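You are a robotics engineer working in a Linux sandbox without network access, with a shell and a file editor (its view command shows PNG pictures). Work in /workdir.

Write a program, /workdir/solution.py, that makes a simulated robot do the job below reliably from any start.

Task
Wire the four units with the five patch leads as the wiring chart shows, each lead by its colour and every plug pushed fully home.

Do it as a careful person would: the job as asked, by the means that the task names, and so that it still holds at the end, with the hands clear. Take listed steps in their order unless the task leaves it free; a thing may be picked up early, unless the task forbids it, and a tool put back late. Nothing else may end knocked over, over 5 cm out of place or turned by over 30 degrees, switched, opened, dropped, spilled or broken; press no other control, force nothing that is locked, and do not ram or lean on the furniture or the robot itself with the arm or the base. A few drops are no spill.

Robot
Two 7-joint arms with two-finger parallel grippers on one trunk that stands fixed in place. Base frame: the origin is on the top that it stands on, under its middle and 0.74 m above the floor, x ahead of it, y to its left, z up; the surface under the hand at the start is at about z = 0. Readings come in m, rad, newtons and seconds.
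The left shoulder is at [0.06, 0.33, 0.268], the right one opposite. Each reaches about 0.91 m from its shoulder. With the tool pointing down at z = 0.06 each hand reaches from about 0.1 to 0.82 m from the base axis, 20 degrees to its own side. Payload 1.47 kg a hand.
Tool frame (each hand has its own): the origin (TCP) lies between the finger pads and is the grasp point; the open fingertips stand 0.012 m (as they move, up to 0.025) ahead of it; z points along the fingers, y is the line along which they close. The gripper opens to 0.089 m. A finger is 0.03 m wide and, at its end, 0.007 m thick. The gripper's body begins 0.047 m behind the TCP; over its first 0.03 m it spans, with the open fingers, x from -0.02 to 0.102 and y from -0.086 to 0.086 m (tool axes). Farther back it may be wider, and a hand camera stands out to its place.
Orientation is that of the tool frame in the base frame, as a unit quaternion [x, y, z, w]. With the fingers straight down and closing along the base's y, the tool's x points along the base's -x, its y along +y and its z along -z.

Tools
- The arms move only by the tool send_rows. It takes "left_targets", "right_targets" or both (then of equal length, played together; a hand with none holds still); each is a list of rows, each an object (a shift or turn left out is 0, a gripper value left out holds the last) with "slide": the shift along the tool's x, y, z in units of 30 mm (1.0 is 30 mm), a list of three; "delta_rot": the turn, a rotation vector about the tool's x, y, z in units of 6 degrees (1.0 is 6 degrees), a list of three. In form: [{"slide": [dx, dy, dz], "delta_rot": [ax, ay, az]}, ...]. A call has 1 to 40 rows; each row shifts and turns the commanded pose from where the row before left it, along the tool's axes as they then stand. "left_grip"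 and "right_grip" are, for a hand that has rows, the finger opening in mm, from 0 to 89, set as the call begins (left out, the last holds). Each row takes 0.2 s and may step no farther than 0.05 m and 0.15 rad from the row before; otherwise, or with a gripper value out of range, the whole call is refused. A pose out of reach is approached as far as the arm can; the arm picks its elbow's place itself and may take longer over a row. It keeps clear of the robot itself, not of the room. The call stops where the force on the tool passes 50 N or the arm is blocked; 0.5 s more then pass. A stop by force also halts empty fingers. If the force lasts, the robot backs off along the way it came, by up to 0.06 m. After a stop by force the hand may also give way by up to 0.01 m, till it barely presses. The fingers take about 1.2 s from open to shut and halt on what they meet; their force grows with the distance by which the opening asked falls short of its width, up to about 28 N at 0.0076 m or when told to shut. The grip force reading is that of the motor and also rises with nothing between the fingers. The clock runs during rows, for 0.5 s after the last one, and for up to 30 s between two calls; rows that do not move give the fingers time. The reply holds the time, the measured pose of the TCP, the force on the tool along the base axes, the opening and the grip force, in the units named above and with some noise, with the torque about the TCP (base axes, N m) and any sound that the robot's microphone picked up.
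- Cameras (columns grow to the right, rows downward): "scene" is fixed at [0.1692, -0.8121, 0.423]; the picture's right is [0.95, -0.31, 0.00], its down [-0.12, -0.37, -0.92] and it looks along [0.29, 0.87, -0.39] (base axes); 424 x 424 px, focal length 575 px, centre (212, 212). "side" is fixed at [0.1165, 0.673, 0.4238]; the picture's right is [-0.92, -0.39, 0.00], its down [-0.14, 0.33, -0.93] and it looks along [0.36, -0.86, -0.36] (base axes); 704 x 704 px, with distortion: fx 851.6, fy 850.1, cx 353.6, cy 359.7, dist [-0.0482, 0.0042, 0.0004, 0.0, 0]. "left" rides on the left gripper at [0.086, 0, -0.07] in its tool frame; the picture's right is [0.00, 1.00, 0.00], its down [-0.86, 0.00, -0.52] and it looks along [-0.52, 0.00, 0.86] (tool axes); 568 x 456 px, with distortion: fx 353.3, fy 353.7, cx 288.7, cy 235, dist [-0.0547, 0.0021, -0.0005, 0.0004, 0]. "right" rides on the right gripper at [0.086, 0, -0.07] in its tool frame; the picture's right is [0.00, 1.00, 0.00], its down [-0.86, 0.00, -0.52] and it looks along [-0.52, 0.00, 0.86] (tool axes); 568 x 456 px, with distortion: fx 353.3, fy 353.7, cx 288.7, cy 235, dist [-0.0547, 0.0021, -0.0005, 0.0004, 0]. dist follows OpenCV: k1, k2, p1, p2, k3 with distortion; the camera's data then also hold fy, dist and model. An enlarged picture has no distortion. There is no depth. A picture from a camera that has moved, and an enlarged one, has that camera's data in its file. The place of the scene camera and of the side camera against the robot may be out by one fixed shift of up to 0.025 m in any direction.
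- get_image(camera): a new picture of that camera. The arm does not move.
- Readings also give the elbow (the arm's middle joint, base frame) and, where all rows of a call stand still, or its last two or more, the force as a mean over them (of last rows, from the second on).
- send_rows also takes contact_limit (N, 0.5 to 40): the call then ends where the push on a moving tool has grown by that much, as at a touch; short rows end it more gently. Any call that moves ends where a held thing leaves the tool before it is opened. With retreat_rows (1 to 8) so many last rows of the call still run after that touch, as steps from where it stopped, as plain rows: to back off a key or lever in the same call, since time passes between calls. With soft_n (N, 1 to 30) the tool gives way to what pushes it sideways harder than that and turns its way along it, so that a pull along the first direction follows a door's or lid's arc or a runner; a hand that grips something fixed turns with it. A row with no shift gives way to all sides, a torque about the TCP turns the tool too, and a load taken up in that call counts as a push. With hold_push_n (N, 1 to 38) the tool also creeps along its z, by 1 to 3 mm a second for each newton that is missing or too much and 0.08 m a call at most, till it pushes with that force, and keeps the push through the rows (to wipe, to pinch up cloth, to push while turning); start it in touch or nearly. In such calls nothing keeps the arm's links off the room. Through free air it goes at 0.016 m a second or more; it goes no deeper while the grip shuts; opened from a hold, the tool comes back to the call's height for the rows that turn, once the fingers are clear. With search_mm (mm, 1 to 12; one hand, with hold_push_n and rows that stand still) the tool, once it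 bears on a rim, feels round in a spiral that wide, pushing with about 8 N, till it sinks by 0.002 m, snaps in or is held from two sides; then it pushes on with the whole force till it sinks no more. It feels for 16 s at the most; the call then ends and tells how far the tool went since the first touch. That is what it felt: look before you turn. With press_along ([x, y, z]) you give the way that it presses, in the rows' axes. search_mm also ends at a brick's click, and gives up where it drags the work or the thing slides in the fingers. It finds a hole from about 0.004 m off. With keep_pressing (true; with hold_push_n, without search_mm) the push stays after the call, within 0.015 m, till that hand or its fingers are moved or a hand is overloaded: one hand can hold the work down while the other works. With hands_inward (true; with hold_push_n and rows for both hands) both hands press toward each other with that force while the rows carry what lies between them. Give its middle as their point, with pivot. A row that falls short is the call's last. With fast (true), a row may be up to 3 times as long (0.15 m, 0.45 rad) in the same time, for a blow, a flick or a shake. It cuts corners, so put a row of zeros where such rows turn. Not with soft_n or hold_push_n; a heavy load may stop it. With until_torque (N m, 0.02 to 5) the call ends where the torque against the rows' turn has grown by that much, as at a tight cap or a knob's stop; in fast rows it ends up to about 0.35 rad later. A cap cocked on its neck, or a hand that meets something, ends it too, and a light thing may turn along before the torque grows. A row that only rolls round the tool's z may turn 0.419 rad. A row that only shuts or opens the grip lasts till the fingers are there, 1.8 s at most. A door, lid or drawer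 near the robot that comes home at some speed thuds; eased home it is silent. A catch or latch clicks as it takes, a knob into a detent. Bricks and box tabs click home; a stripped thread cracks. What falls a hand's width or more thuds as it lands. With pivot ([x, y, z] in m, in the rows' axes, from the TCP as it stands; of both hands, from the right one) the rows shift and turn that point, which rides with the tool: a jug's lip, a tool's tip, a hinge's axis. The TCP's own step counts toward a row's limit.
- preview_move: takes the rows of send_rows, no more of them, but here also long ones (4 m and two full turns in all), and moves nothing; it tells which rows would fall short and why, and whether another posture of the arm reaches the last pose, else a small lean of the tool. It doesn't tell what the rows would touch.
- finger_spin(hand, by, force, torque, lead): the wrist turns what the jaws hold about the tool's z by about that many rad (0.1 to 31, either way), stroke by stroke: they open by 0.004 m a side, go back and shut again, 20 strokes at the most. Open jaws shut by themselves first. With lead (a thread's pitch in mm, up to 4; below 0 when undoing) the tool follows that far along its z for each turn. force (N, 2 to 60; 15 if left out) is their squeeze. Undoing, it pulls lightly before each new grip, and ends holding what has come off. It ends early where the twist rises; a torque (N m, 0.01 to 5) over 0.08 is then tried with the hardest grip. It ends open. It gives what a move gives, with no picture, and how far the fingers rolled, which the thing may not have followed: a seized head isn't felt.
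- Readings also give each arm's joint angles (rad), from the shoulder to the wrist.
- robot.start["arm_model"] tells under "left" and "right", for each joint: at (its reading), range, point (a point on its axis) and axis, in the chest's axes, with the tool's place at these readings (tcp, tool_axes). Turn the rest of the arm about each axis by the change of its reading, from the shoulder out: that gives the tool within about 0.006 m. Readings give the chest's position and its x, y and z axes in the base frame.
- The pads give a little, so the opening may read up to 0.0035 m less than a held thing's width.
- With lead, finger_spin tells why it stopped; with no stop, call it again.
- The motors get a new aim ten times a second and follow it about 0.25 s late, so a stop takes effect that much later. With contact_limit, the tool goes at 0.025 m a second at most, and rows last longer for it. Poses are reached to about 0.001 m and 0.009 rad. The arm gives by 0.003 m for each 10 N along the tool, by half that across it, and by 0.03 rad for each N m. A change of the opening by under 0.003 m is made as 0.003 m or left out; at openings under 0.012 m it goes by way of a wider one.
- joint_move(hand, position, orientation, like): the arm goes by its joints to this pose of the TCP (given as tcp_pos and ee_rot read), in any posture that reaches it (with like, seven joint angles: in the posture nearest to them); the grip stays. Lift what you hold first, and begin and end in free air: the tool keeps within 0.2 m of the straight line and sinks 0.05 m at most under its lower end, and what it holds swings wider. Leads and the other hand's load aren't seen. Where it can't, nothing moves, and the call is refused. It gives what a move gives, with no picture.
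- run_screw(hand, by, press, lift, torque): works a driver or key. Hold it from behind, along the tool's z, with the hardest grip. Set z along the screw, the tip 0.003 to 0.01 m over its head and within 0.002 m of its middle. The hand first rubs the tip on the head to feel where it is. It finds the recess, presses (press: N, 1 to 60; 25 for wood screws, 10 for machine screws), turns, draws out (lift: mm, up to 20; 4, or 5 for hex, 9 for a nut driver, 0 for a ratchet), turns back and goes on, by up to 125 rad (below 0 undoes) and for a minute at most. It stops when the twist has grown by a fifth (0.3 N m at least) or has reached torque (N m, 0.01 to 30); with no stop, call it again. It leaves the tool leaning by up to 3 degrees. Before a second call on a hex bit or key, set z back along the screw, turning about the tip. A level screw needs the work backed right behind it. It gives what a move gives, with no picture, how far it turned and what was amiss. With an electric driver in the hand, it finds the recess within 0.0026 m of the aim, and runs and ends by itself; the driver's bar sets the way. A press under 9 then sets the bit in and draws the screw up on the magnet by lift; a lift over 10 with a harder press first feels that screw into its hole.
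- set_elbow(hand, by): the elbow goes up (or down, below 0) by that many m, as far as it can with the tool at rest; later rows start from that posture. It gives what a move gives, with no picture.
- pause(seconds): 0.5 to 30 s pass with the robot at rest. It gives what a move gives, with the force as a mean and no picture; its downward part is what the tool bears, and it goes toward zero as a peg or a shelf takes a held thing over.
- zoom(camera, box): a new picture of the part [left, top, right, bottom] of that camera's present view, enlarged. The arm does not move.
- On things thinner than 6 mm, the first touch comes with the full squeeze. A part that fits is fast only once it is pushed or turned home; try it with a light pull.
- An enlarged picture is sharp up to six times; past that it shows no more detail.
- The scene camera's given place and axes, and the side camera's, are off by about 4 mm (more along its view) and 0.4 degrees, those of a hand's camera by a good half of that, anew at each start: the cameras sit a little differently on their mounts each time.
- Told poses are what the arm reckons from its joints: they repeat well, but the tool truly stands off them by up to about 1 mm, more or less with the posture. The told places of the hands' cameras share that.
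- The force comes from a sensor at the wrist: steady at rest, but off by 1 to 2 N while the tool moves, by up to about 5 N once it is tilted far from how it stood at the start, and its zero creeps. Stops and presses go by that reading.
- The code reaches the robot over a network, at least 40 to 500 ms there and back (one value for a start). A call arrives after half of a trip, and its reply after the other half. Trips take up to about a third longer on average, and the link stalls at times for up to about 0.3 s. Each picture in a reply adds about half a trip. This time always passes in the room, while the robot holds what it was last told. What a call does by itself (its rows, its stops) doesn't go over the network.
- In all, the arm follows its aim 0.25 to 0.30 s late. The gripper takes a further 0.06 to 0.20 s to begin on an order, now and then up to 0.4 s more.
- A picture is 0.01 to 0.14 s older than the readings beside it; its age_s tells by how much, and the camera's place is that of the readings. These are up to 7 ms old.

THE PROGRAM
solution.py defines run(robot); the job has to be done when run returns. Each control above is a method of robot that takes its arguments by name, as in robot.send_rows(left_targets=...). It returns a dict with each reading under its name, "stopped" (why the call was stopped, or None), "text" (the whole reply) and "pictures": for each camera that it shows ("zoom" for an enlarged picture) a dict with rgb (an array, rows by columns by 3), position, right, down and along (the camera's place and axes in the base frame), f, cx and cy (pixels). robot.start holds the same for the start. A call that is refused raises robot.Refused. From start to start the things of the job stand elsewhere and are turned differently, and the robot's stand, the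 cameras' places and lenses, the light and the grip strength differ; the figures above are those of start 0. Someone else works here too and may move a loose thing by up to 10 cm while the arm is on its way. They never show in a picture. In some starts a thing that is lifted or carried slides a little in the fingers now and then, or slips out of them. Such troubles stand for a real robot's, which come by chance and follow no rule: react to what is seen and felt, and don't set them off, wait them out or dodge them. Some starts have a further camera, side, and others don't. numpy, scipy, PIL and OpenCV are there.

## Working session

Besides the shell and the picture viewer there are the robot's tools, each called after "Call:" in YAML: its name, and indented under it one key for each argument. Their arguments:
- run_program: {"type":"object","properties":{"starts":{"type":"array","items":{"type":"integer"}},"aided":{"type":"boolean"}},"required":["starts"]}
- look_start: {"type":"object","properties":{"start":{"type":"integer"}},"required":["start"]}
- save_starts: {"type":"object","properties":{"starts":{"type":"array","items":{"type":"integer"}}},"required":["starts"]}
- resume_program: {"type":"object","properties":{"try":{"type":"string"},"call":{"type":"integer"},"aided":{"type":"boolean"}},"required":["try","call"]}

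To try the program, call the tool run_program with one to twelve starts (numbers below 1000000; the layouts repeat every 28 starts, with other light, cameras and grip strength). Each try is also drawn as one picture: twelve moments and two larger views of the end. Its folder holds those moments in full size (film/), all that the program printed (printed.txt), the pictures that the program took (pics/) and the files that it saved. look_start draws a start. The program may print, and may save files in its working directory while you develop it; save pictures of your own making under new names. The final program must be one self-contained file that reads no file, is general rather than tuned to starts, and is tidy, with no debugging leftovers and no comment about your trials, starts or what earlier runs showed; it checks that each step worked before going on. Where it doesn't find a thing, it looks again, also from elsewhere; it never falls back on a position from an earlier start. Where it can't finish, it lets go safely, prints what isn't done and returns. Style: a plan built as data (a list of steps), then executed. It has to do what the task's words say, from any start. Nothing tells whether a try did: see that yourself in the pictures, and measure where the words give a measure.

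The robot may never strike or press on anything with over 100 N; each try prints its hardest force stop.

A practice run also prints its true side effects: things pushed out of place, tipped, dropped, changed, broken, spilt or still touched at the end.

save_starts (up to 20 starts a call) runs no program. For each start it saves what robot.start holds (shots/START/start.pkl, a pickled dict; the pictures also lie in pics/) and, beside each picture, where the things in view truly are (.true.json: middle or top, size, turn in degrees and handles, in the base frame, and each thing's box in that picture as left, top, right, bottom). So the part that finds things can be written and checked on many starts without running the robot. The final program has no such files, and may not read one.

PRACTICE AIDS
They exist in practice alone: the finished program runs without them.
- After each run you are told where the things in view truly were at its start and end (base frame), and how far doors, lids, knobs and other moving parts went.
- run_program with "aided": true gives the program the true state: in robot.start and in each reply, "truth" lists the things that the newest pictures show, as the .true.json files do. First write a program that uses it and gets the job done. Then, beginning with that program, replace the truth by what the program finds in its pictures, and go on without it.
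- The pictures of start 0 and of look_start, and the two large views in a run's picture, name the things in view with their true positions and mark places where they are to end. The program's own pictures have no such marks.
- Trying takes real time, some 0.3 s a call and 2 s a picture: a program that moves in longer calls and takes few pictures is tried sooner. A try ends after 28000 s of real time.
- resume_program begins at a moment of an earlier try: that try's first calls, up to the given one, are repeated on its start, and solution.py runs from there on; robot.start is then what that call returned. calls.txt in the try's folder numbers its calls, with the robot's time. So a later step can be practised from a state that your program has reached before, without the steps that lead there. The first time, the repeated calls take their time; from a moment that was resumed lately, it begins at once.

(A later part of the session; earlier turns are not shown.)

View /workdir/tmp/scene0.png

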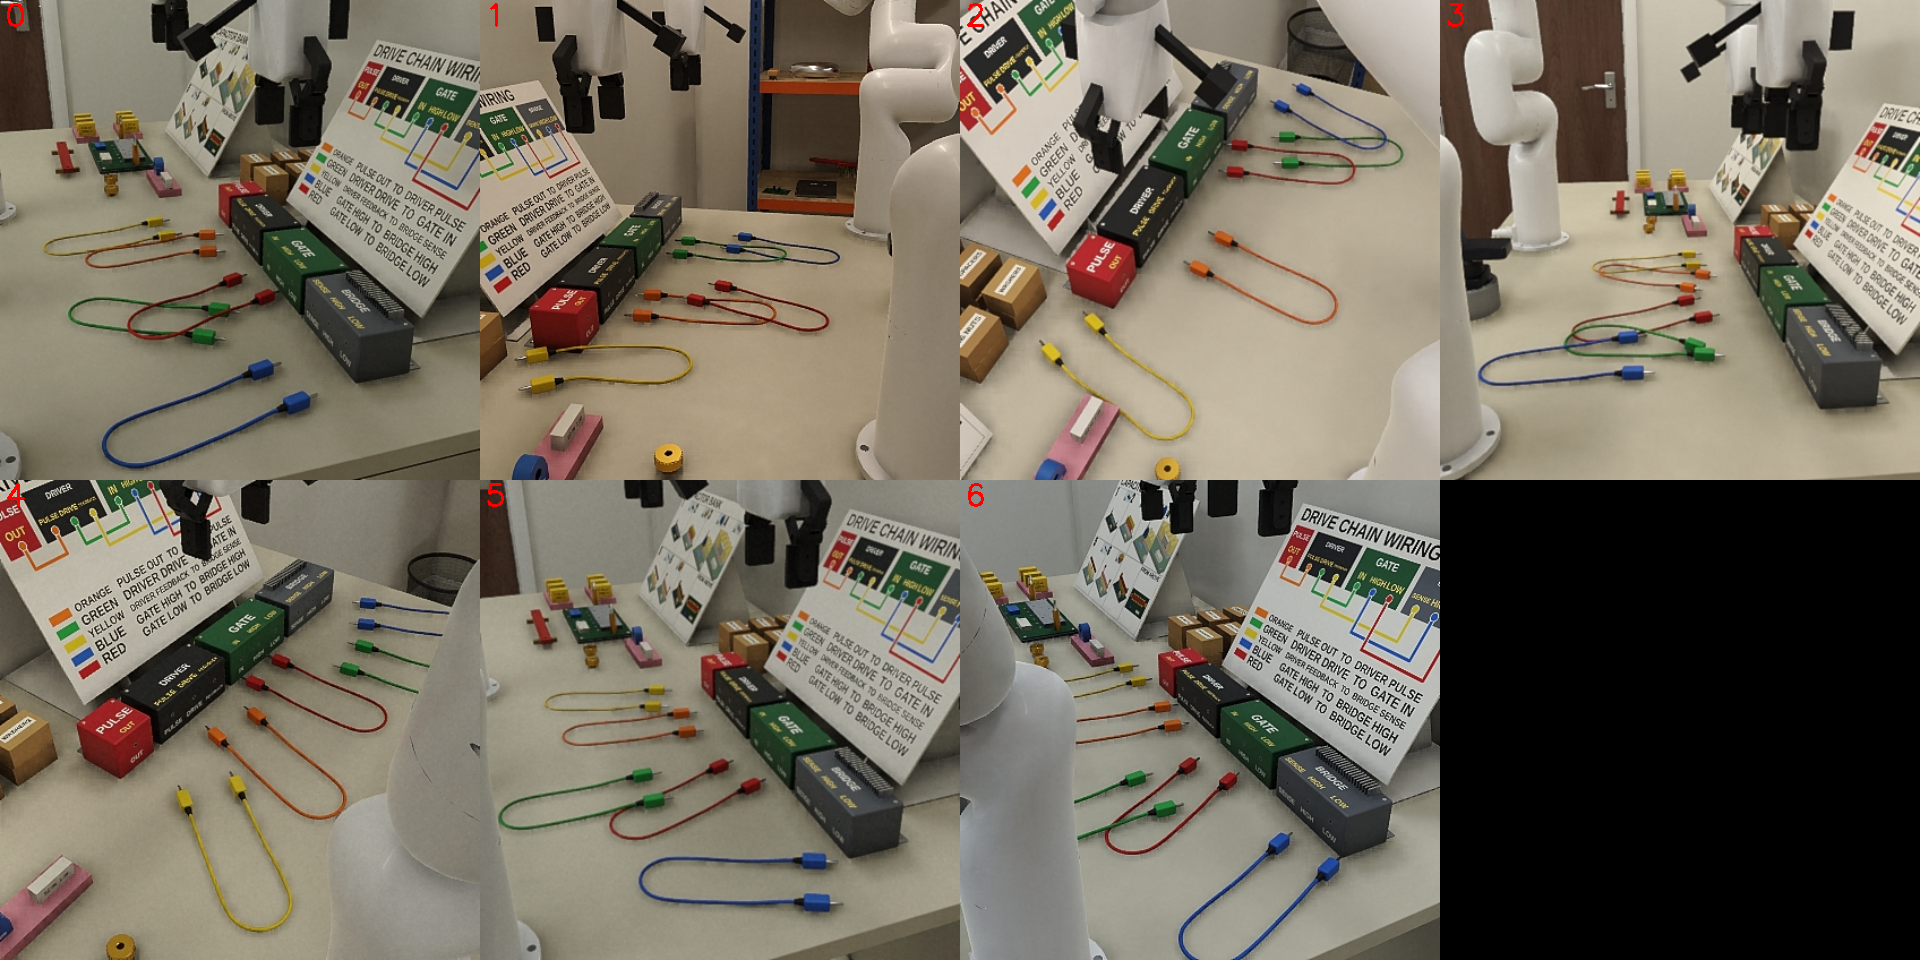

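View /workdir/tmp/scene7.png

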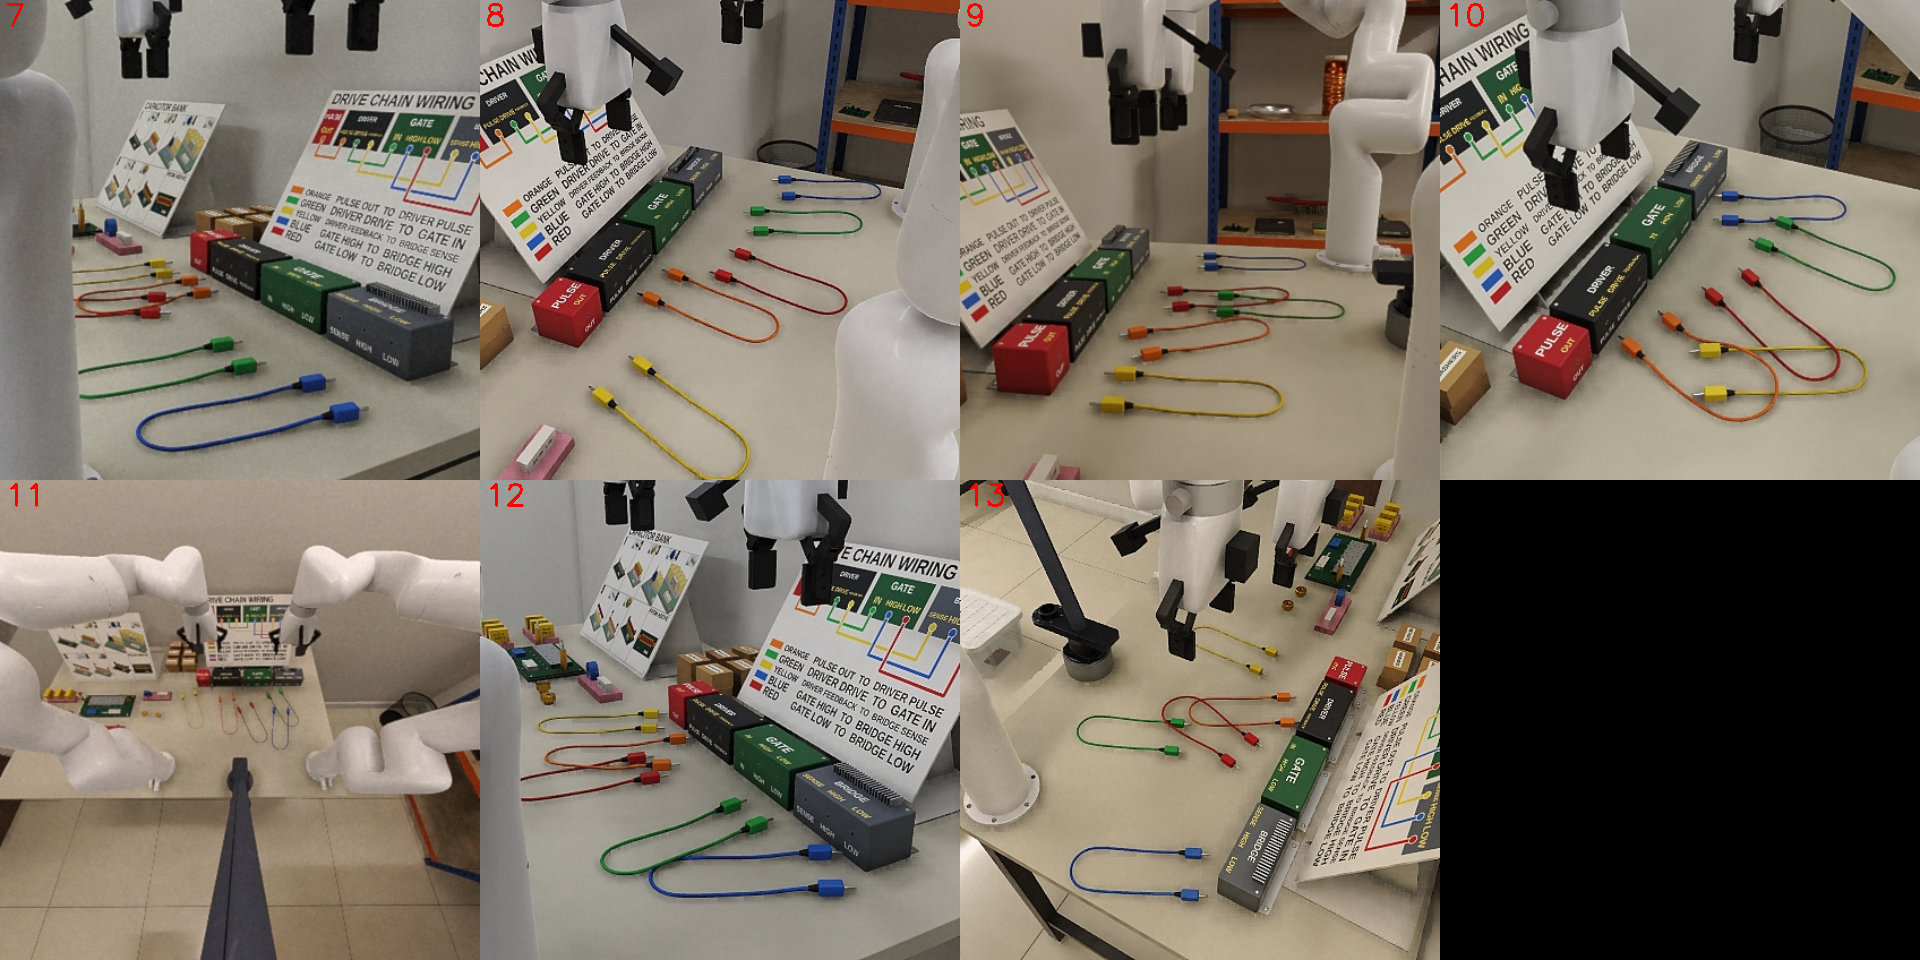

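```bash
cd /workdir; cat > tmp/mont2.py <<'E'
import pickle, numpy as np, cv2, json, glob
from PIL import Image
def load(s): return pickle.load(open(f'shots/{s}/start.pkl','rb'))
# top view plots of the truth
ims=[]
col={'orange':(255,140,0),'green':(0,180,0),'yellow':(220,200,0),'blue':(0,0,255),'red':(255,0,0)}
for s in range(28):
    things={}
    for f in glob.glob(f'shots/{s}/pics/*.true.json'):
        for t in json.load(open(f))['things']:
            things[(t['name'],tuple(t['centre']))]=t
    im=np.full((300,400,3),255,np.uint8)
    P=lambda p:(int(200-p[1]*500),int(360-p[0]*500))
    n=0
    for t in things.values():
        c=col.get(t['name'].split()[0],(0,0,0))
        if 'corners' in t:
            cv2.polylines(im,[np.array([P(p) for p in t['corners']])],True,c,1)
        elif 'plug' in t['name']:
            a=np.radians(t['yaw']+90); d=np.array([np.cos(a),np.sin(a),0])*0.0235; n+=1
            cv2.line(im,P(np.array(t['centre'])-d),P(np.array(t['centre'])+d),c,6)
        else:
            print(s,t['name'],t['centre'],t['size'],t['yaw'])
    pl=[t for t in things.values() if 'plug' in t['name']]
    print('   ',n,'x',min(t['centre'][0] for t in pl),max(t['centre'][0] for t in pl),'y',min(t['centre'][1] for t in pl),max(t['centre'][1] for t in pl),'yaw',min(t['yaw'] for t in pl),max(t['yaw'] for t in pl),'z',set(t['centre'][2] for t in pl), set(t['tilt'] for t in pl))
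    cv2.putText(im,str(s),(5,25),0,1,(0,0,0),2); cv2.rectangle(im,(0,0),(399,299),(0,0,0))
    ims.append(im)
ims+= [np.zeros_like(ims[0])]*2
Image.fromarray(np.vstack([np.hstack(ims[i:i+5]) for i in range(0,30,5)])).save('tmp/top.png')
E
python3 tmp/mont2.py
```

```text
0 wiring chart [0.647, -0.05, 0.148] [0.42, 0.19, 0.295] -90.0
    10 x 0.333 0.434 y -0.326 0.201 yaw -122.0 -67.0 z {0.007} {90}
1 small parts carton [0.575, 0.258, 0.045] [0.062, 0.044, 0.03] -88.0
    10 x 0.318 0.512 y -0.23 0.288 yaw -105.0 -57.0 z {0.007} {90}
2 small parts carton [0.575, 0.258, 0.045] [0.062, 0.044, 0.03] -88.0
    10 x 0.347 0.498 y -0.356 0.302 yaw -113.0 -66.0 z {0.007} {90}
3 wiring chart [0.647, -0.05, 0.148] [0.42, 0.19, 0.295] -90.0
    10 x 0.255 0.387 y -0.224 0.205 yaw -120.0 -72.0 z {0.008, 0.007} {88, 81, 90}
4 wiring chart [0.647, -0.05, 0.148] [0.42, 0.19, 0.295] -90.0
    10 x 0.337 0.435 y -0.327 0.193 yaw -124.0 -65.0 z {0.007} {90}
5 small parts carton [0.575, 0.258, 0.045] [0.062, 0.044, 0.03] -88.0
    10 x 0.289 0.423 y -0.366 0.21 yaw -115.0 -71.0 z {0.007} {90}
6 wiring chart [0.595, -0.043, 0.148] [0.42, 0.19, 0.295] -89.0
    10 x 0.263 0.385 y -0.321 0.292 yaw -100.0 -62.0 z {0.007} {88, 90}
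7 small parts carton [0.575, 0.258, 0.045] [0.062, 0.044, 0.03] -88.0
    10 x 0.307 0.417 y -0.337 0.233 yaw -120.0 -97.0 z {0.007} {90}
8 small parts carton [0.575, 0.258, 0.045] [0.062, 0.044, 0.03] -88.0
    10 x 0.314 0.417 y -0.34 0.27 yaw -107.0 -66.0 z {0.007} {90}
9 wiring chart [0.64, -0.038, 0.148] [0.42, 0.19, 0.295] -90.0
    10 x 0.285 0.401 y -0.308 0.225 yaw -86.0 -61.0 z {0.007} {90}
10 small parts carton [0.575, 0.258, 0.045] [0.062, 0.044, 0.03] -88.0
    10 x 0.307 0.435 y -0.249 0.135 yaw -121.0 -63.0 z {0.007} {88, 90}
11 small parts carton [0.575, 0.258, 0.045] [0.062, 0.044, 0.03] -88.0
    10 x 0.315 0.429 y -0.228 0.283 yaw -97.0 -65.0 z {0.007} {88, 90}
12 wiring chart [0.647, -0.05, 0.148] [0.42, 0.19, 0.295] -90.0
    10 x 0.342 0.439 y -0.322 0.227 yaw -117.0 -82.0 z {0.007} {90}
13 small parts carton [0.575, 0.258, 0.045] [0.062, 0.044, 0.03] -88.0
    10 x 0.25 0.433 y -0.332 0.214 yaw -105.0 -61.0 z {0.007} {90}
14 small parts carton [0.575, 0.258, 0.045] [0.062, 0.044, 0.03] -88.0
    10 x 0.335 0.498 y -0.331 0.293 yaw -105.0 -68.0 z {0.007} {90}
15 wiring chart [0.647, -0.056, 0.148] [0.42, 0.19, 0.295] -90.0
    10 x 0.269 0.425 y -0.335 0.26 yaw -110.0 -88.0 z {0.007} {90}
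16 wiring chart [0.647, -0.05, 0.148] [0.42, 0.19, 0.295] -90.0
    10 x 0.316 0.415 y -0.355 0.262 yaw -107.0 -71.0 z {0.007} {90}
17 small parts carton [0.575, 0.258, 0.045] [0.062, 0.044, 0.03] -88.0
    10 x 0.353 0.47 y -0.369 0.3 yaw -124.0 -59.0 z {0.007} {90}
18 wiring chart [0.643, -0.069, 0.148] [0.42, 0.19, 0.295] -91.0
    10 x 0.273 0.431 y -0.304 0.242 yaw -116.0 -75.0 z {0.007} {90}
19 wiring chart [0.647, -0.05, 0.148] [0.42, 0.19, 0.295] -90.0
    10 x 0.295 0.438 y -0.344 0.211 yaw -101.0 -64.0 z {0.007} {88, 90}
20 small parts carton [0.575, 0.258, 0.045] [0.062, 0.044, 0.03] -88.0
    10 x 0.304 0.438 y -0.331 0.213 yaw -127.0 -86.0 z {0.007} {88, 90}
21 wiring chart [0.647, -0.046, 0.148] [0.42, 0.19, 0.295] -90.0
    10 x 0.299 0.435 y -0.28 0.263 yaw -94.0 -69.0 z {0.007} {88, 90}
22 wiring chart [0.647, -0.05, 0.148] [0.42, 0.19, 0.295] -90.0
    10 x 0.302 0.408 y -0.298 0.189 yaw -126.0 -62.0 z {0.007} {88, 90}
23 wiring chart [0.642, -0.1, 0.148] [0.42, 0.19, 0.295] -89.0
    10 x 0.329 0.496 y -0.403 0.256 yaw -120.0 -67.0 z {0.007} {89, 90}
24 small parts carton [0.575, 0.258, 0.045] [0.062, 0.044, 0.03] -88.0
    10 x 0.308 0.418 y -0.349 0.24 yaw -97.0 -61.0 z {0.007} {90}
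25 small parts carton [0.575, 0.208, 0.045] [0.062, 0.044, 0.03] -88.0
    10 x 0.35 0.51 y -0.35 0.237 yaw -119.0 -59.0 z {0.007} {90}
26 small parts carton [0.575, 0.258, 0.045] [0.062, 0.044, 0.03] -88.0
    10 x 0.344 0.437 y -0.291 0.242 yaw -105.0 -61.0 z {0.007} {90}
27 wiring chart [0.643, -0.037, 0.148] [0.42, 0.19, 0.295] -91.0
    10 x 0.362 0.503 y -0.354 0.302 yaw -128.0 -59.0 z {0.007} {90}
```

View /workdir/tmp/top.png

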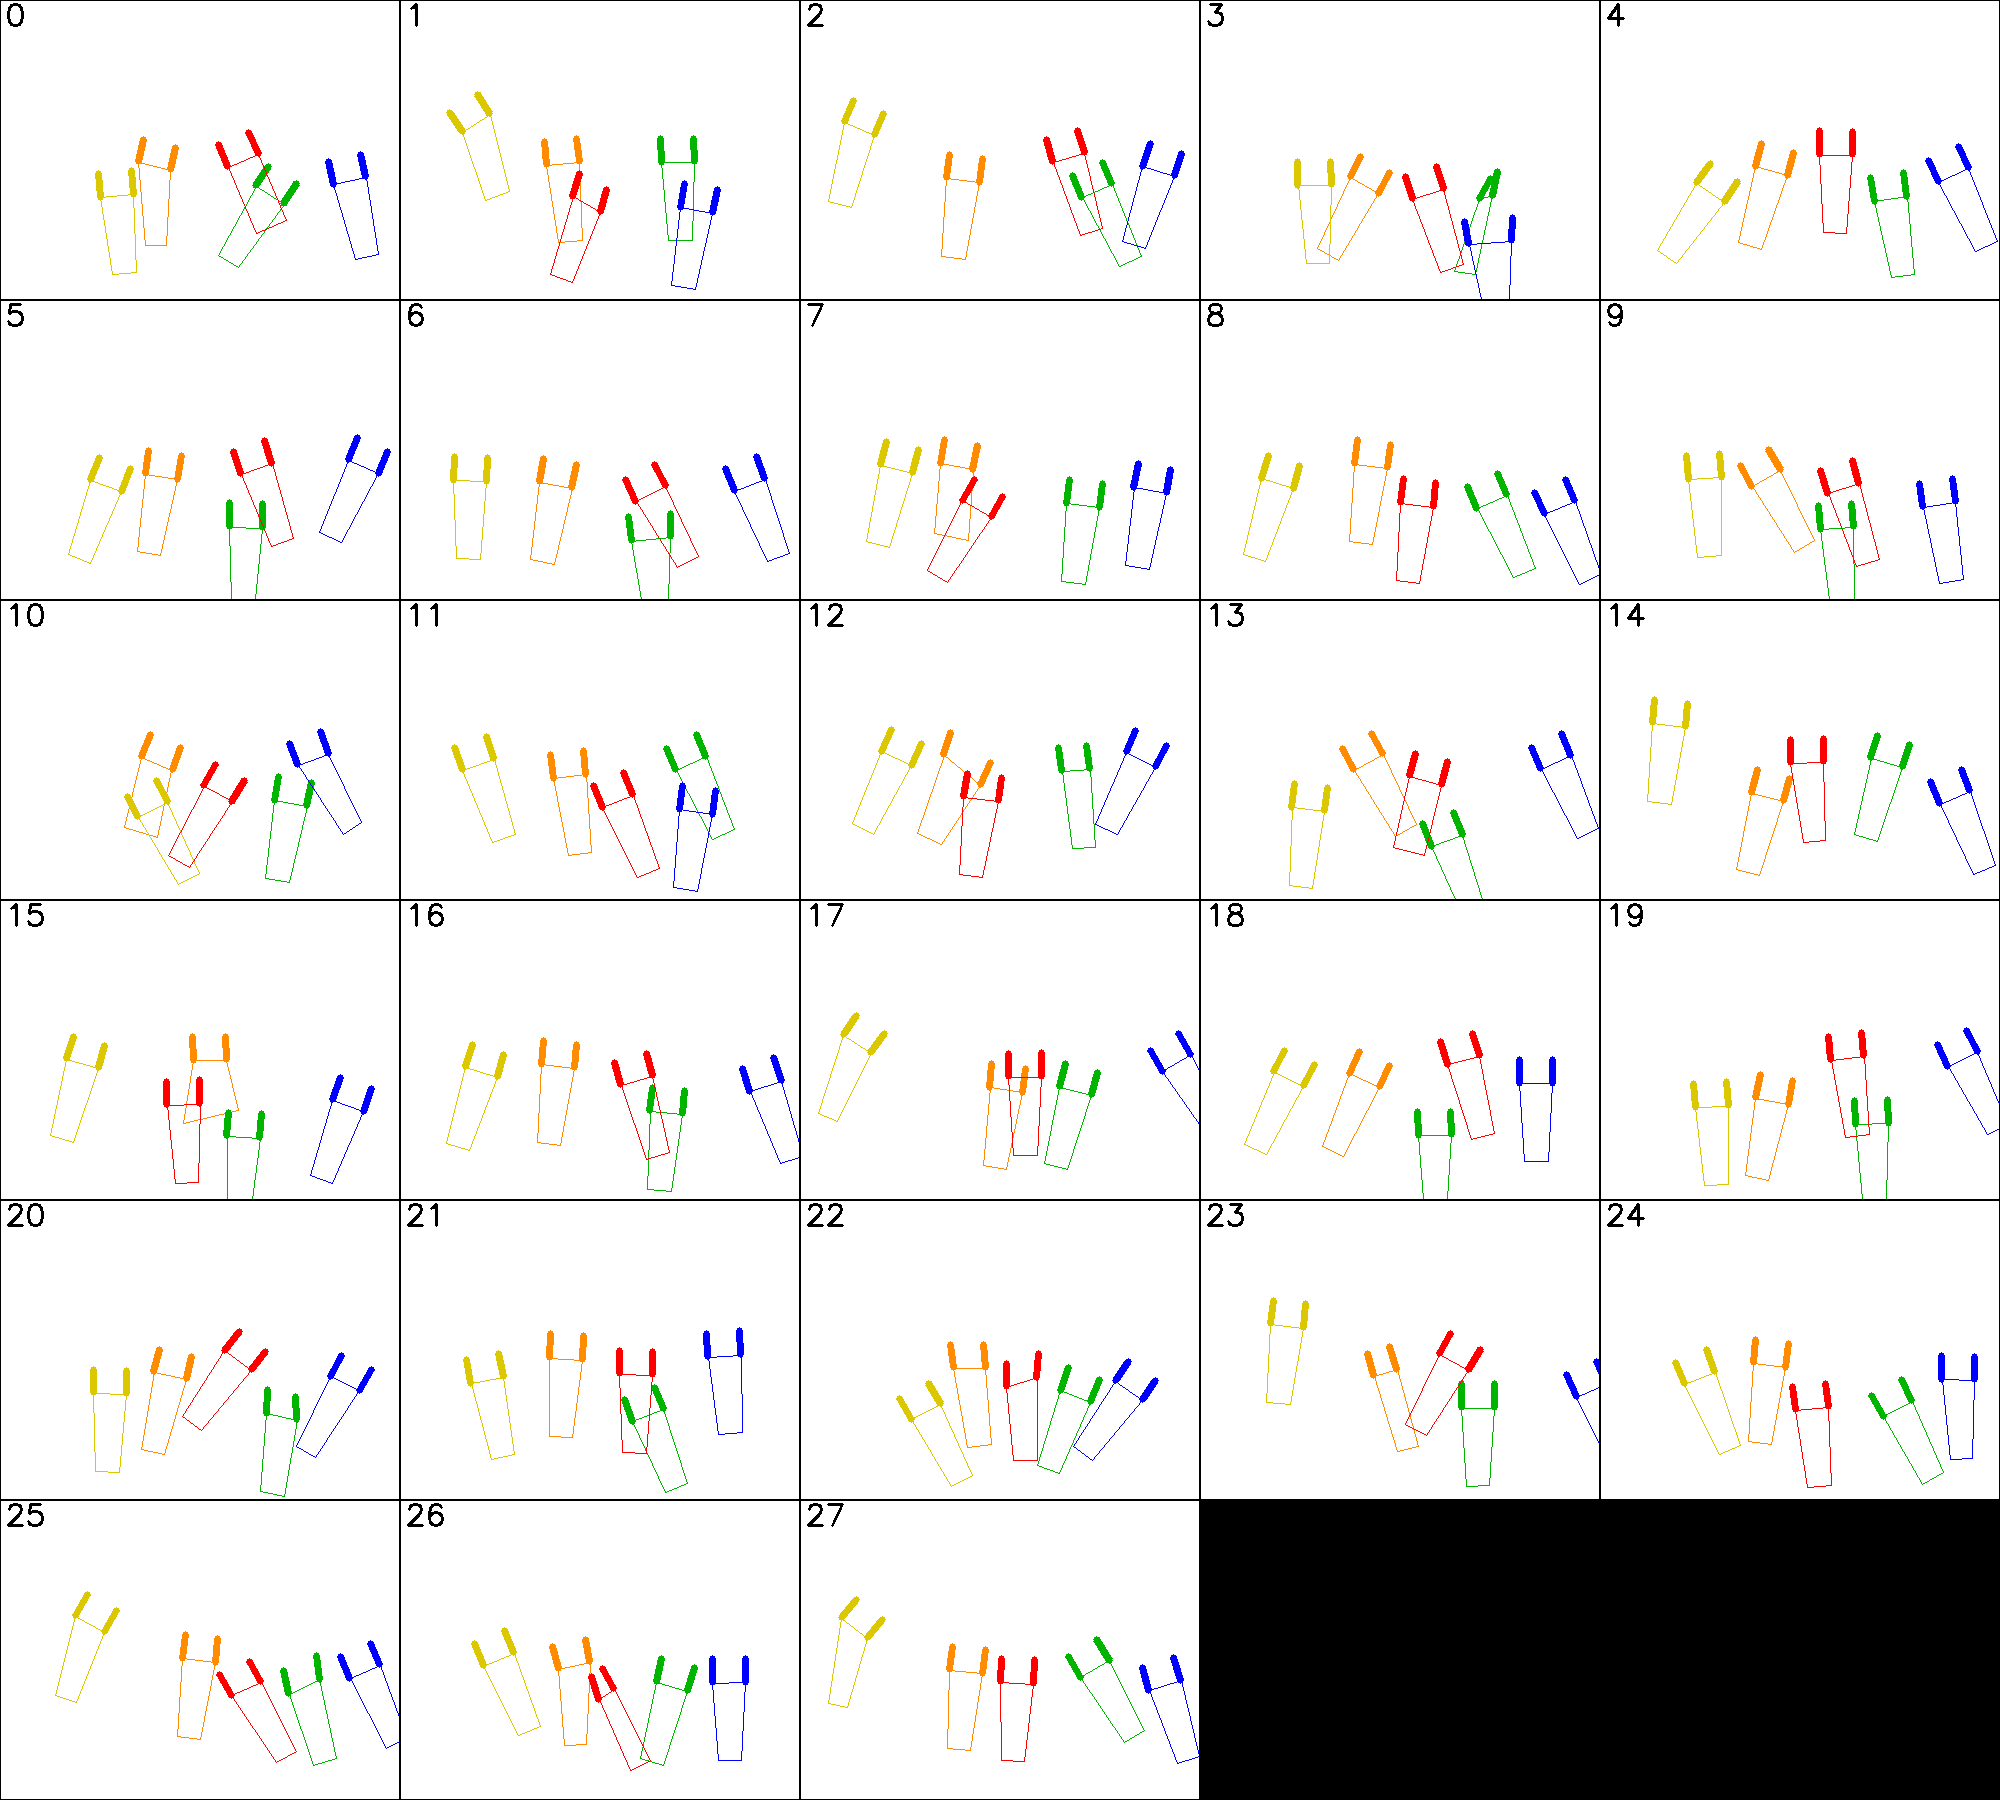

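View /workdir/tmp/scene14.png

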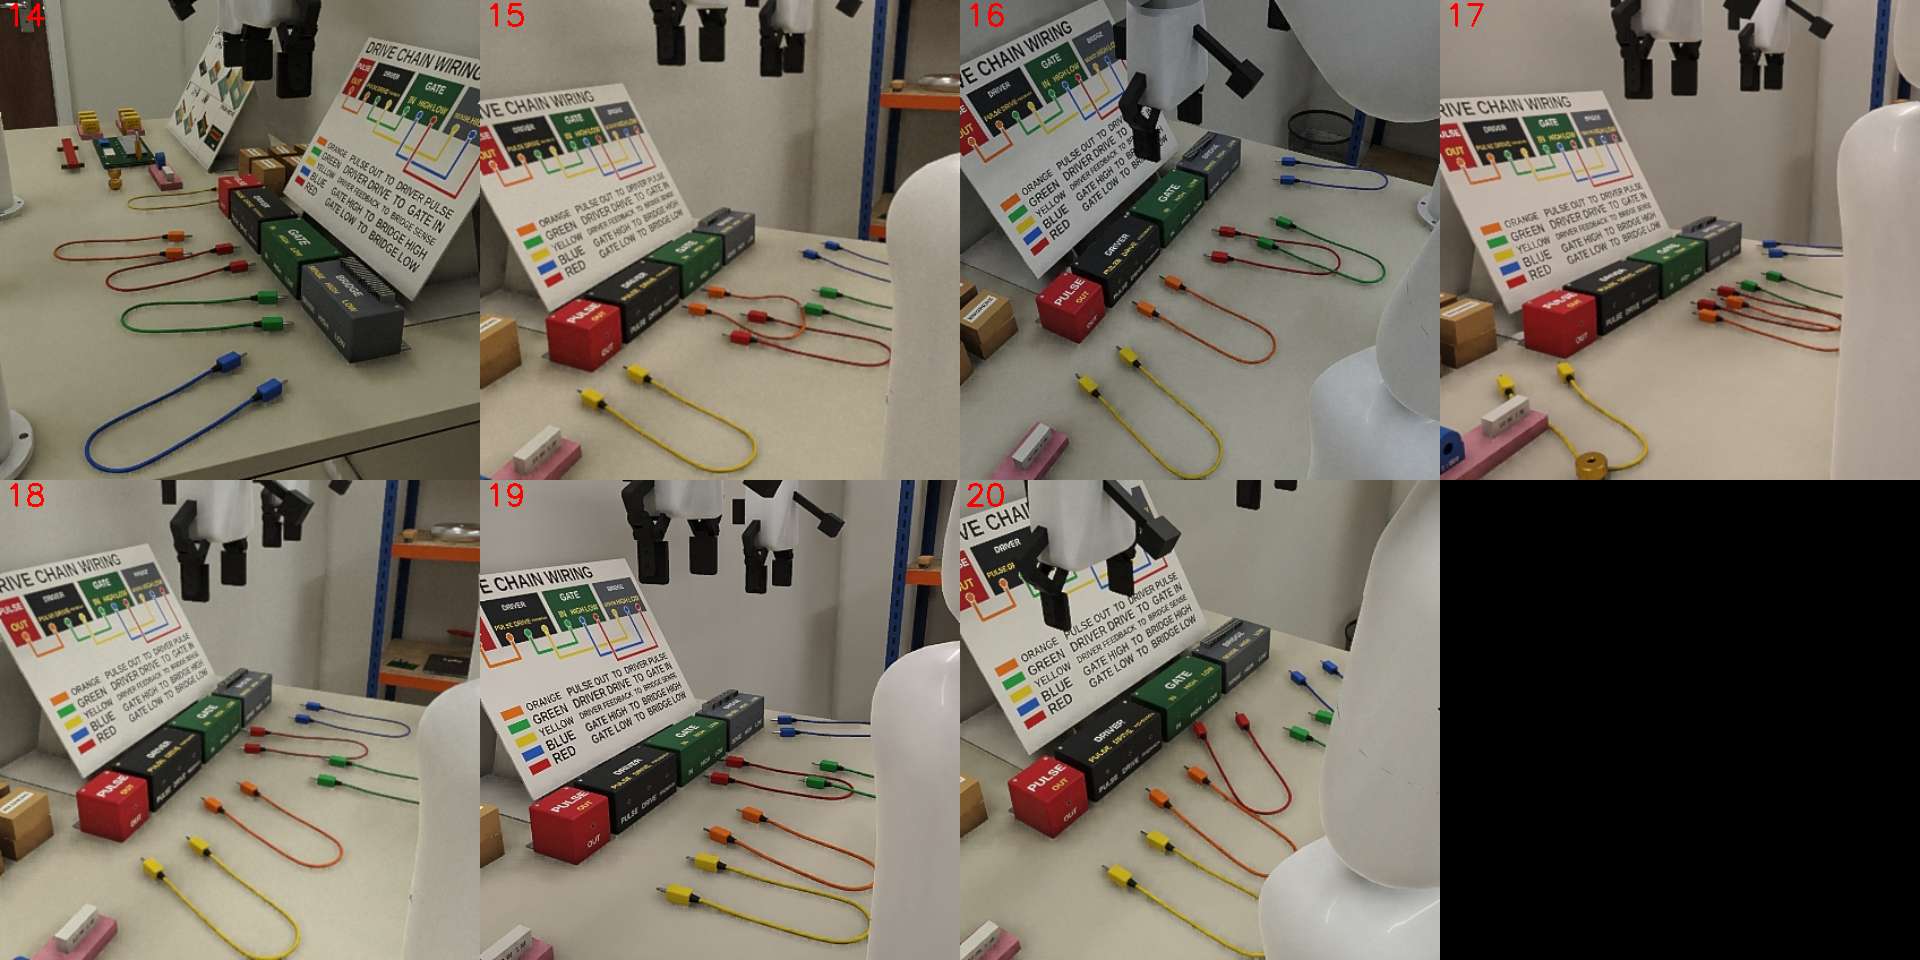

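View /workdir/tmp/scene21.png

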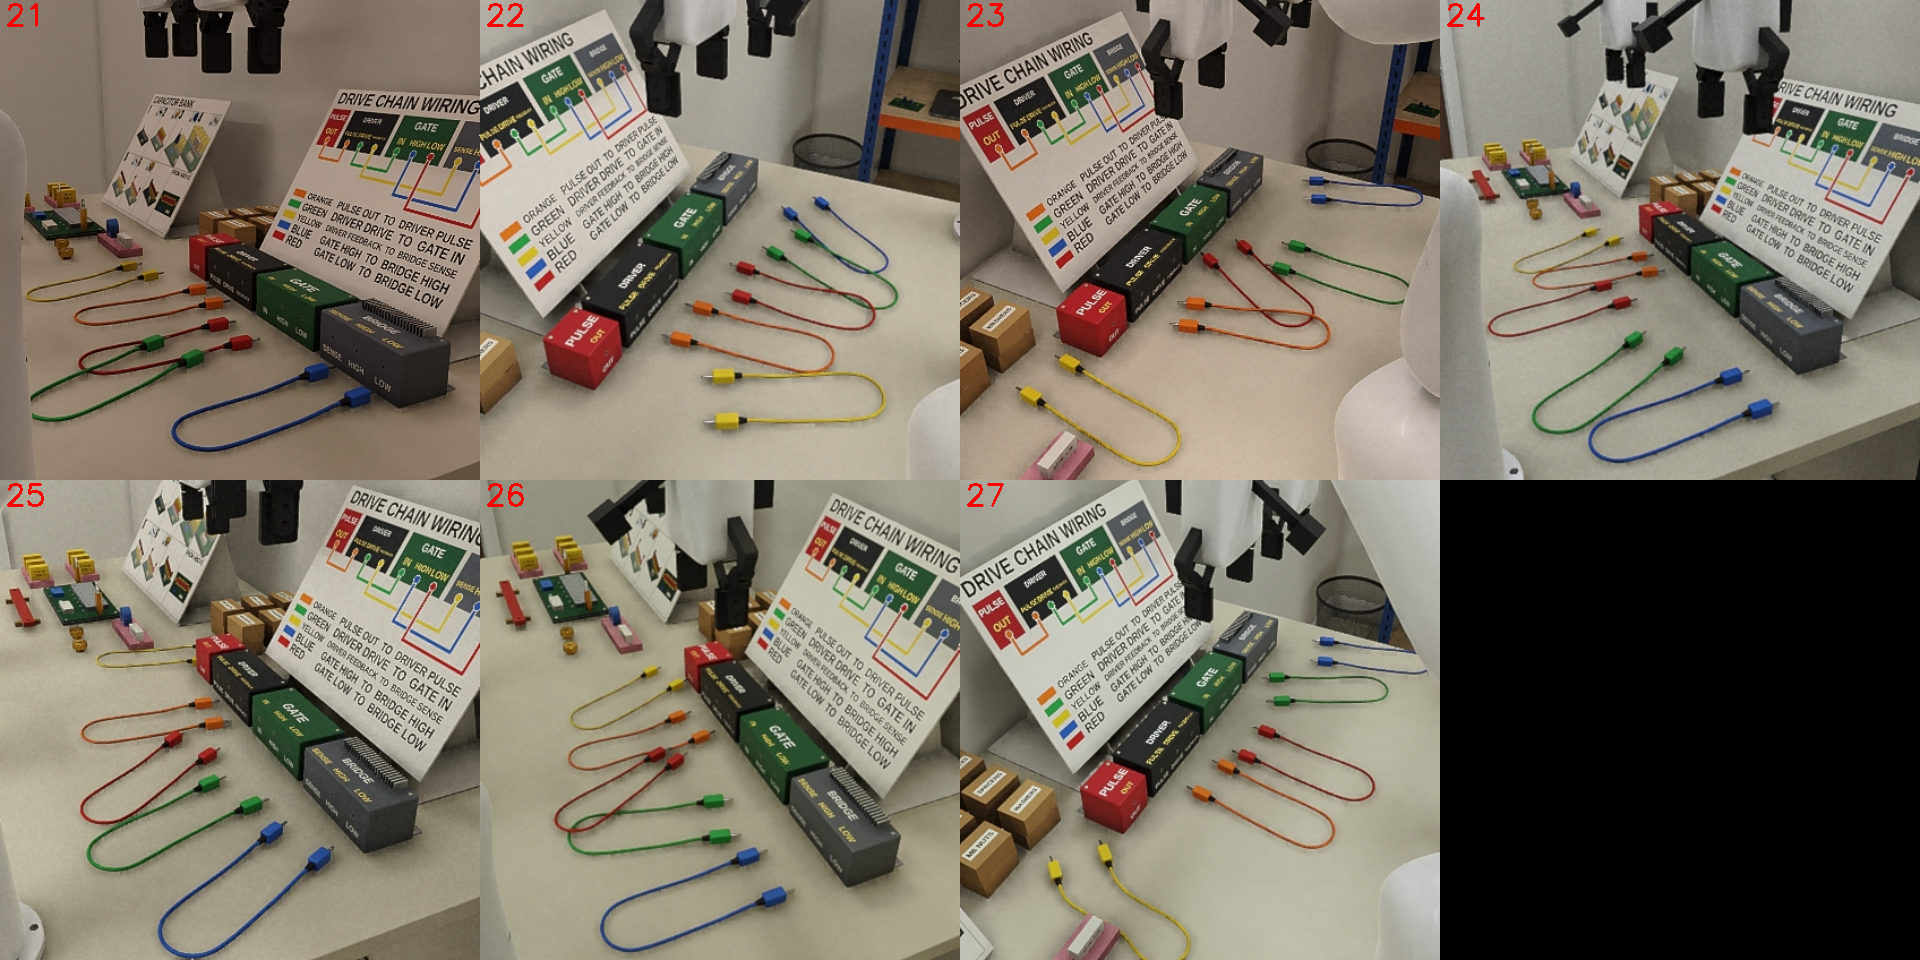

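```bash
cd /workdir; cat > base.py <<'E'
import numpy as np, pickle, time
from scipy.spatial.transform import Rotation as Rot

def tool_rot(yaw=0.0, tilt=0.0):
    down = np.diag([-1.0, 1.0, -1.0])
    return Rot.from_euler('z', yaw).as_matrix() @ Rot.from_euler('y', -tilt).as_matrix() @ down

class Bot:
    def __init__(s, robot):
        s.r = robot; s.last = robot.start; s.n = 0
    def pose(s, h):
        return np.array(s.last[h+'_tcp_pos']), Rot.from_quat(s.last[h+'_ee_rot']).as_matrix()
    def rows(s, h, p1, R1, step=0.04, turn=0.12, n=None):
        p0, R0 = s.pose(h)
        rv = Rot.from_matrix(R0.T @ R1).as_rotvec()
        n = n or int(max(1, np.ceil(np.linalg.norm(p1-p0)/step), np.ceil(np.linalg.norm(rv)/turn)))
        out = []
        for i in range(n):
            R = R0 @ Rot.from_rotvec(rv*i/n).as_matrix()
            out.append({'slide': (R.T @ (p1-p0)/n/0.03).tolist(), 'delta_rot': (rv/n/np.radians(6)).tolist()})
        return out
    def go(s, h, p, R, grip=None, step=0.04, **kw):
        a = {h+'_targets': s.rows(h, np.array(p, float), R, step)}
        if grip is not None: a[h+'_grip'] = grip
        t=time.time()
        s.last = s.r.send_rows(**a, **kw)
        q, Q = s.pose(h)
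        print('go', h, np.round(p,4), 'err', np.round((q-p)*1000,1), np.round(np.degrees(Rot.from_matrix(Q@R.T).as_rotvec()),2), s.last['stopped'], 'F', s.last[h+'_ft_force'], 'w', s.last[h+'_width'], 't', s.last['time_s'], list(s.last.get('pictures',{})), round(time.time()-t,1))
        return s.last
    def save(s, name, rep):
        pickle.dump({k:v for k,v in rep.items()}, open(f'{name}.pkl','wb'))
    def pic(s, cam, name, box=None):
        rep = s.r.get_image(camera=cam) if box is None else s.r.zoom(camera=cam, box=list(box))
        s.save(name, rep)
        return rep
E
cat base.py > solution.py; cat >> solution.py <<'E'

def run(robot):
    b = Bot(robot)
    r = b.go('left', [0.35, 0.30, 0.25], tool_rot())
    print(r['text']); print(r.keys())
    b.go('right', [0.38, -0.05, 0.25], tool_rot(0, np.radians(50)))
    r = b.pic('right', 'chart')
    print(r['text']); print(r.keys())
    b.go('right', [0.38, -0.05, 0.12], tool_rot(0, np.radians(25)))
    b.pic('right', 'front')
    b.go('right', [0.41, -0.09, 0.07], tool_rot(0, np.radians(20)))
    b.pic('right', 'near')
    r = b.pic('right', 'nearz', [184, 200, 384, 360])
    print(r['text']); print({k:v for k,v in r['pictures']['zoom'].items() if k!='rgb'}, r['pictures']['zoom']['rgb'].shape)
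    b.go('right', [0.409, -0.046, 0.06], tool_rot(0, 0), grip=30)
    b.pic('right', 'plug')
    b.pic('right', 'plugz', [214, 200, 364, 350])
    b.pic('side', 'sidez', [250, 330, 450, 530])
E
```

```text
(no output)
```

Call:
run_program:
  starts: [0]
  aided: true

```text
start 0: the program ran to its end; ended at 10 s after 12 calls; force stops 0; side effects: none; picture: runs/003_start0/film.png
truly, at the start (base frame, m): orange patch lead middle [0.298, 0.093, 0.003]; orange patch plug middle [0.419, 0.118, 0.007], turned -104.0 degrees; orange patch plug middle [0.403, 0.054, 0.007], turned -104.0 degrees; green patch lead middle [0.254, -0.092, 0.003]; green patch plug middle [0.368, -0.124, 0.007], turned -122.0 degrees; green patch plug middle [0.333, -0.18, 0.007], turned -122.0 degrees; yellow patch lead middle [0.238, 0.158, 0.003]; yellow patch plug middle [0.349, 0.201, 0.007], turned -85.0 degrees; yellow patch plug middle [0.355, 0.135, 0.007], turned -85.0 degrees; blue patch lead middle [0.27, -0.319, 0.003]; blue patch plug middle [0.374, -0.262, 0.007], turned -77.0 degrees; blue patch plug middle [0.389, -0.326, 0.007], turned -77.0 degrees; red patch lead middle [0.318, -0.121, 0.009]; red patch plug middle [0.409, -0.046, 0.007], turned -67.0 degrees; red patch plug middle [0.434, -0.107, 0.007], turned -67.0 degrees; wiring chart middle [0.647, -0.05, 0.148], turned -90.0 degrees
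truly, at the end (base frame, m): orange patch lead middle [0.298, 0.093, 0.003]; orange patch plug middle [0.419, 0.118, 0.007], turned -104.0 degrees; orange patch plug middle [0.403, 0.054, 0.007], turned -104.0 degrees; green patch lead middle [0.254, -0.092, 0.003]; green patch plug middle [0.368, -0.124, 0.007], turned -122.0 degrees; green patch plug middle [0.333, -0.18, 0.007], turned -122.0 degrees; yellow patch lead middle [0.238, 0.158, 0.003]; yellow patch plug middle [0.349, 0.201, 0.007], turned -85.0 degrees; yellow patch plug middle [0.355, 0.135, 0.007], turned -85.0 degrees; blue patch lead middle [0.27, -0.319, 0.003]; blue patch plug middle [0.374, -0.262, 0.007], turned -77.0 degrees; blue patch plug middle [0.389, -0.326, 0.007], turned -77.0 degrees; red patch lead middle [0.318, -0.121, 0.009]; red patch plug middle [0.409, -0.046, 0.007], turned -67.0 degrees; red patch plug middle [0.434, -0.107, 0.007], turned -67.0 degrees; wiring chart middle [0.647, -0.05, 0.148], turned -90.0 degrees
go left [0.35 0.3  0.25] err [0.5 0.1 0. ] [-0.11 -0.11  0.11] None F [0.0, 0.2, 0.2] w 0.0889 t 1.8 [] 0.8
time_s: 1.8
left_tcp_pos: [0.3505, 0.3001, 0.25]
left_ee_rot: [-0.001, 1.0, -0.001, 0.001]
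left_ft_force: [0.0, 0.2, 0.2]
left_moment: [-0.03, 0.0, 0.0]
left_width: 0.0889
left_finger_force: 0.0
left_joint angles: [0.831, -0.785, -0.571, 2.524, -0.403, 1.335, -2.637]
left_elbow: [-0.0379, 0.4791, 0.5062]
right_tcp_pos: [0.4141, -0.2054, 0.2603]
right_ee_rot: [-0.001, 1.0, 0.0, 0.0]
right_ft_force: [0.1, 0.1, 0.1]
right_moment: [-0.01, 0.02, 0.0]
right_width: 0.0889
right_finger_force: 0.0
right_joint angles: [1.388, -0.569, -0.871, 2.265, -0.442, 1.295, -2.412]
right_elbow: [0.0759, -0.4641, 0.533]
left joints allow a turn about the tool's z of: [1.396, -6.283]
chest position: [0.0001, 0.0001, 0.268]
chest axes: [[1.0, 0.0001, 0.0], [-0.0001, 1.0, 0.0], [0.0, 0.0, 1.0]]
dict_keys(['stopped', 'text', 'time_s', 'left_tcp_pos', 'left_ee_rot', 'left_ft_force', 'left_moment', 'left_width', 'left_finger_force', 'left_joint angles', 'left_elbow', 'right_tcp_pos', 'right_ee_rot', 'right_ft_force', 'right_moment', 'right_width', 'right_finger_force', 'right_joint angles', 'right_elbow', "left joints allow a turn about the tool's z of", 'chest position', 'chest axes', 'truth', 'pictures'])
go right [ 0.38 -0.05  0.25] err [0.2 0.1 0. ] [ 0.   -0.05  0.  ] None F [0.5, 0.1, 0.6] w 0.0889 t 4.3 [] 1.0
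taken
dict_keys(['stopped', 'text', 'taken', 'truth', 'pictures'])
go right [ 0.38 -0.05  0.12] err [ 0.5 -0.3 -0.1] [-0.04 -0.07 -0.36] None F [0.1, -0.2, 0.1] w 0.0889 t 6.1 [] 0.7
go right [ 0.41 -0.09  0.07] err [-0.3 -0.6 -0.1] [ 0.07 -0.04  0.25] None F [0.2, -0.5, 0.3] w 0.0889 t 7.5 [] 0.6
2.80 times; it has an f, cx and cy of its own
{'position': array([ 0.3057, -0.0907,  0.1055]), 'right': array([-0.0041,  1.    ,  0.0014]), 'down': array([0.6267, 0.0015, 0.7793]), 'along': array([ 0.7792,  0.004 , -0.6267]), 'f': 990.7, 'cx': 297.5, 'cy': 98.3, 'age_s': 0.056} (453, 568, 3)
go right [ 0.409 -0.046  0.06 ] err [-0.5  0.8  0. ] [-0.11  0.23  0.23] None F [-0.3, 0.1, 0.2] w 0.0296 t 9.4 [] 0.7
```

```bash
cd /workdir; ls -R runs/003_start0; cat runs/003_start0/calls.txt; ls
```

```text
runs/003_start0:
calls.txt
chart.pkl
film
film.png
front.pkl
near.pkl
nearz.pkl
pics
plug.pkl
plugz.pkl
printed.txt
sidez.pkl
solution.py

runs/003_start0/film:
00_0s.png
01_0s.png
02_0s.png
03_6s.png
04_6s.png
05_6s.png
06_6s.png
07_6s.png
08_6s.png
09_10s.png
10_10s.png
11_10s.png

runs/003_start0/pics:
000_left.json
000_left.png
000_right.json
000_right.png
000_scene.json
000_scene.png
000_side.json
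000_side.png
003_right.json
003_right.png
006_right.json
006_right.png
008_right.json
008_right.png
009_zoom.json
009_zoom.png
011_right.json
011_right.png
012_zoom.json
012_zoom.png
013_zoom.json
013_zoom.png
1 1.8 s send_rows
2 4.3 s send_rows
3 4.5 s get_image
4 6.1 s send_rows
5 6.3 s get_image
6 7.5 s send_rows
7 7.8 s get_image
8 8.0 s zoom
9 9.4 s send_rows
10 9.6 s get_image
11 9.8 s zoom
12 10.2 s zoom
base.py
pics
runs
shots
solution.py
start0
tmp
```

```bash
cd /workdir; cat > tmp/m.py <<'E'
import sys, numpy as np, cv2
# usage: m.py out cols scale files...
out, cols, sc = sys.argv[1], int(sys.argv[2]), float(sys.argv[3])
ims=[]
for f in sys.argv[4:]:
    im=cv2.imread(f); im=cv2.resize(im,None,fx=sc,fy=sc,interpolation=cv2.INTER_AREA if sc<1 else cv2.INTER_CUBIC)
    cv2.putText(im,f.split('/')[-1][:-4],(3,14),0,0.5,(255,0,255),1); ims.append(im)
H=max(i.shape[0] for i in ims); W=max(i.shape[1] for i in ims)
rows=(len(ims)+cols-1)//cols
M=np.zeros((rows*H,cols*W,3),np.uint8)
for k,i in enumerate(ims): M[k//cols*H:k//cols*H+i.shape[0],k%cols*W:k%cols*W+i.shape[1]]=i
cv2.imwrite(out,M)
E
P=runs/003_start0/pics; python3 tmp/m.py tmp/a.png 3 1.1 $P/003_right.png $P/006_right.png $P/008_right.png $P/009_zoom.png $P/011_right.png $P/012_zoom.png
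```

```text
(no output)
```

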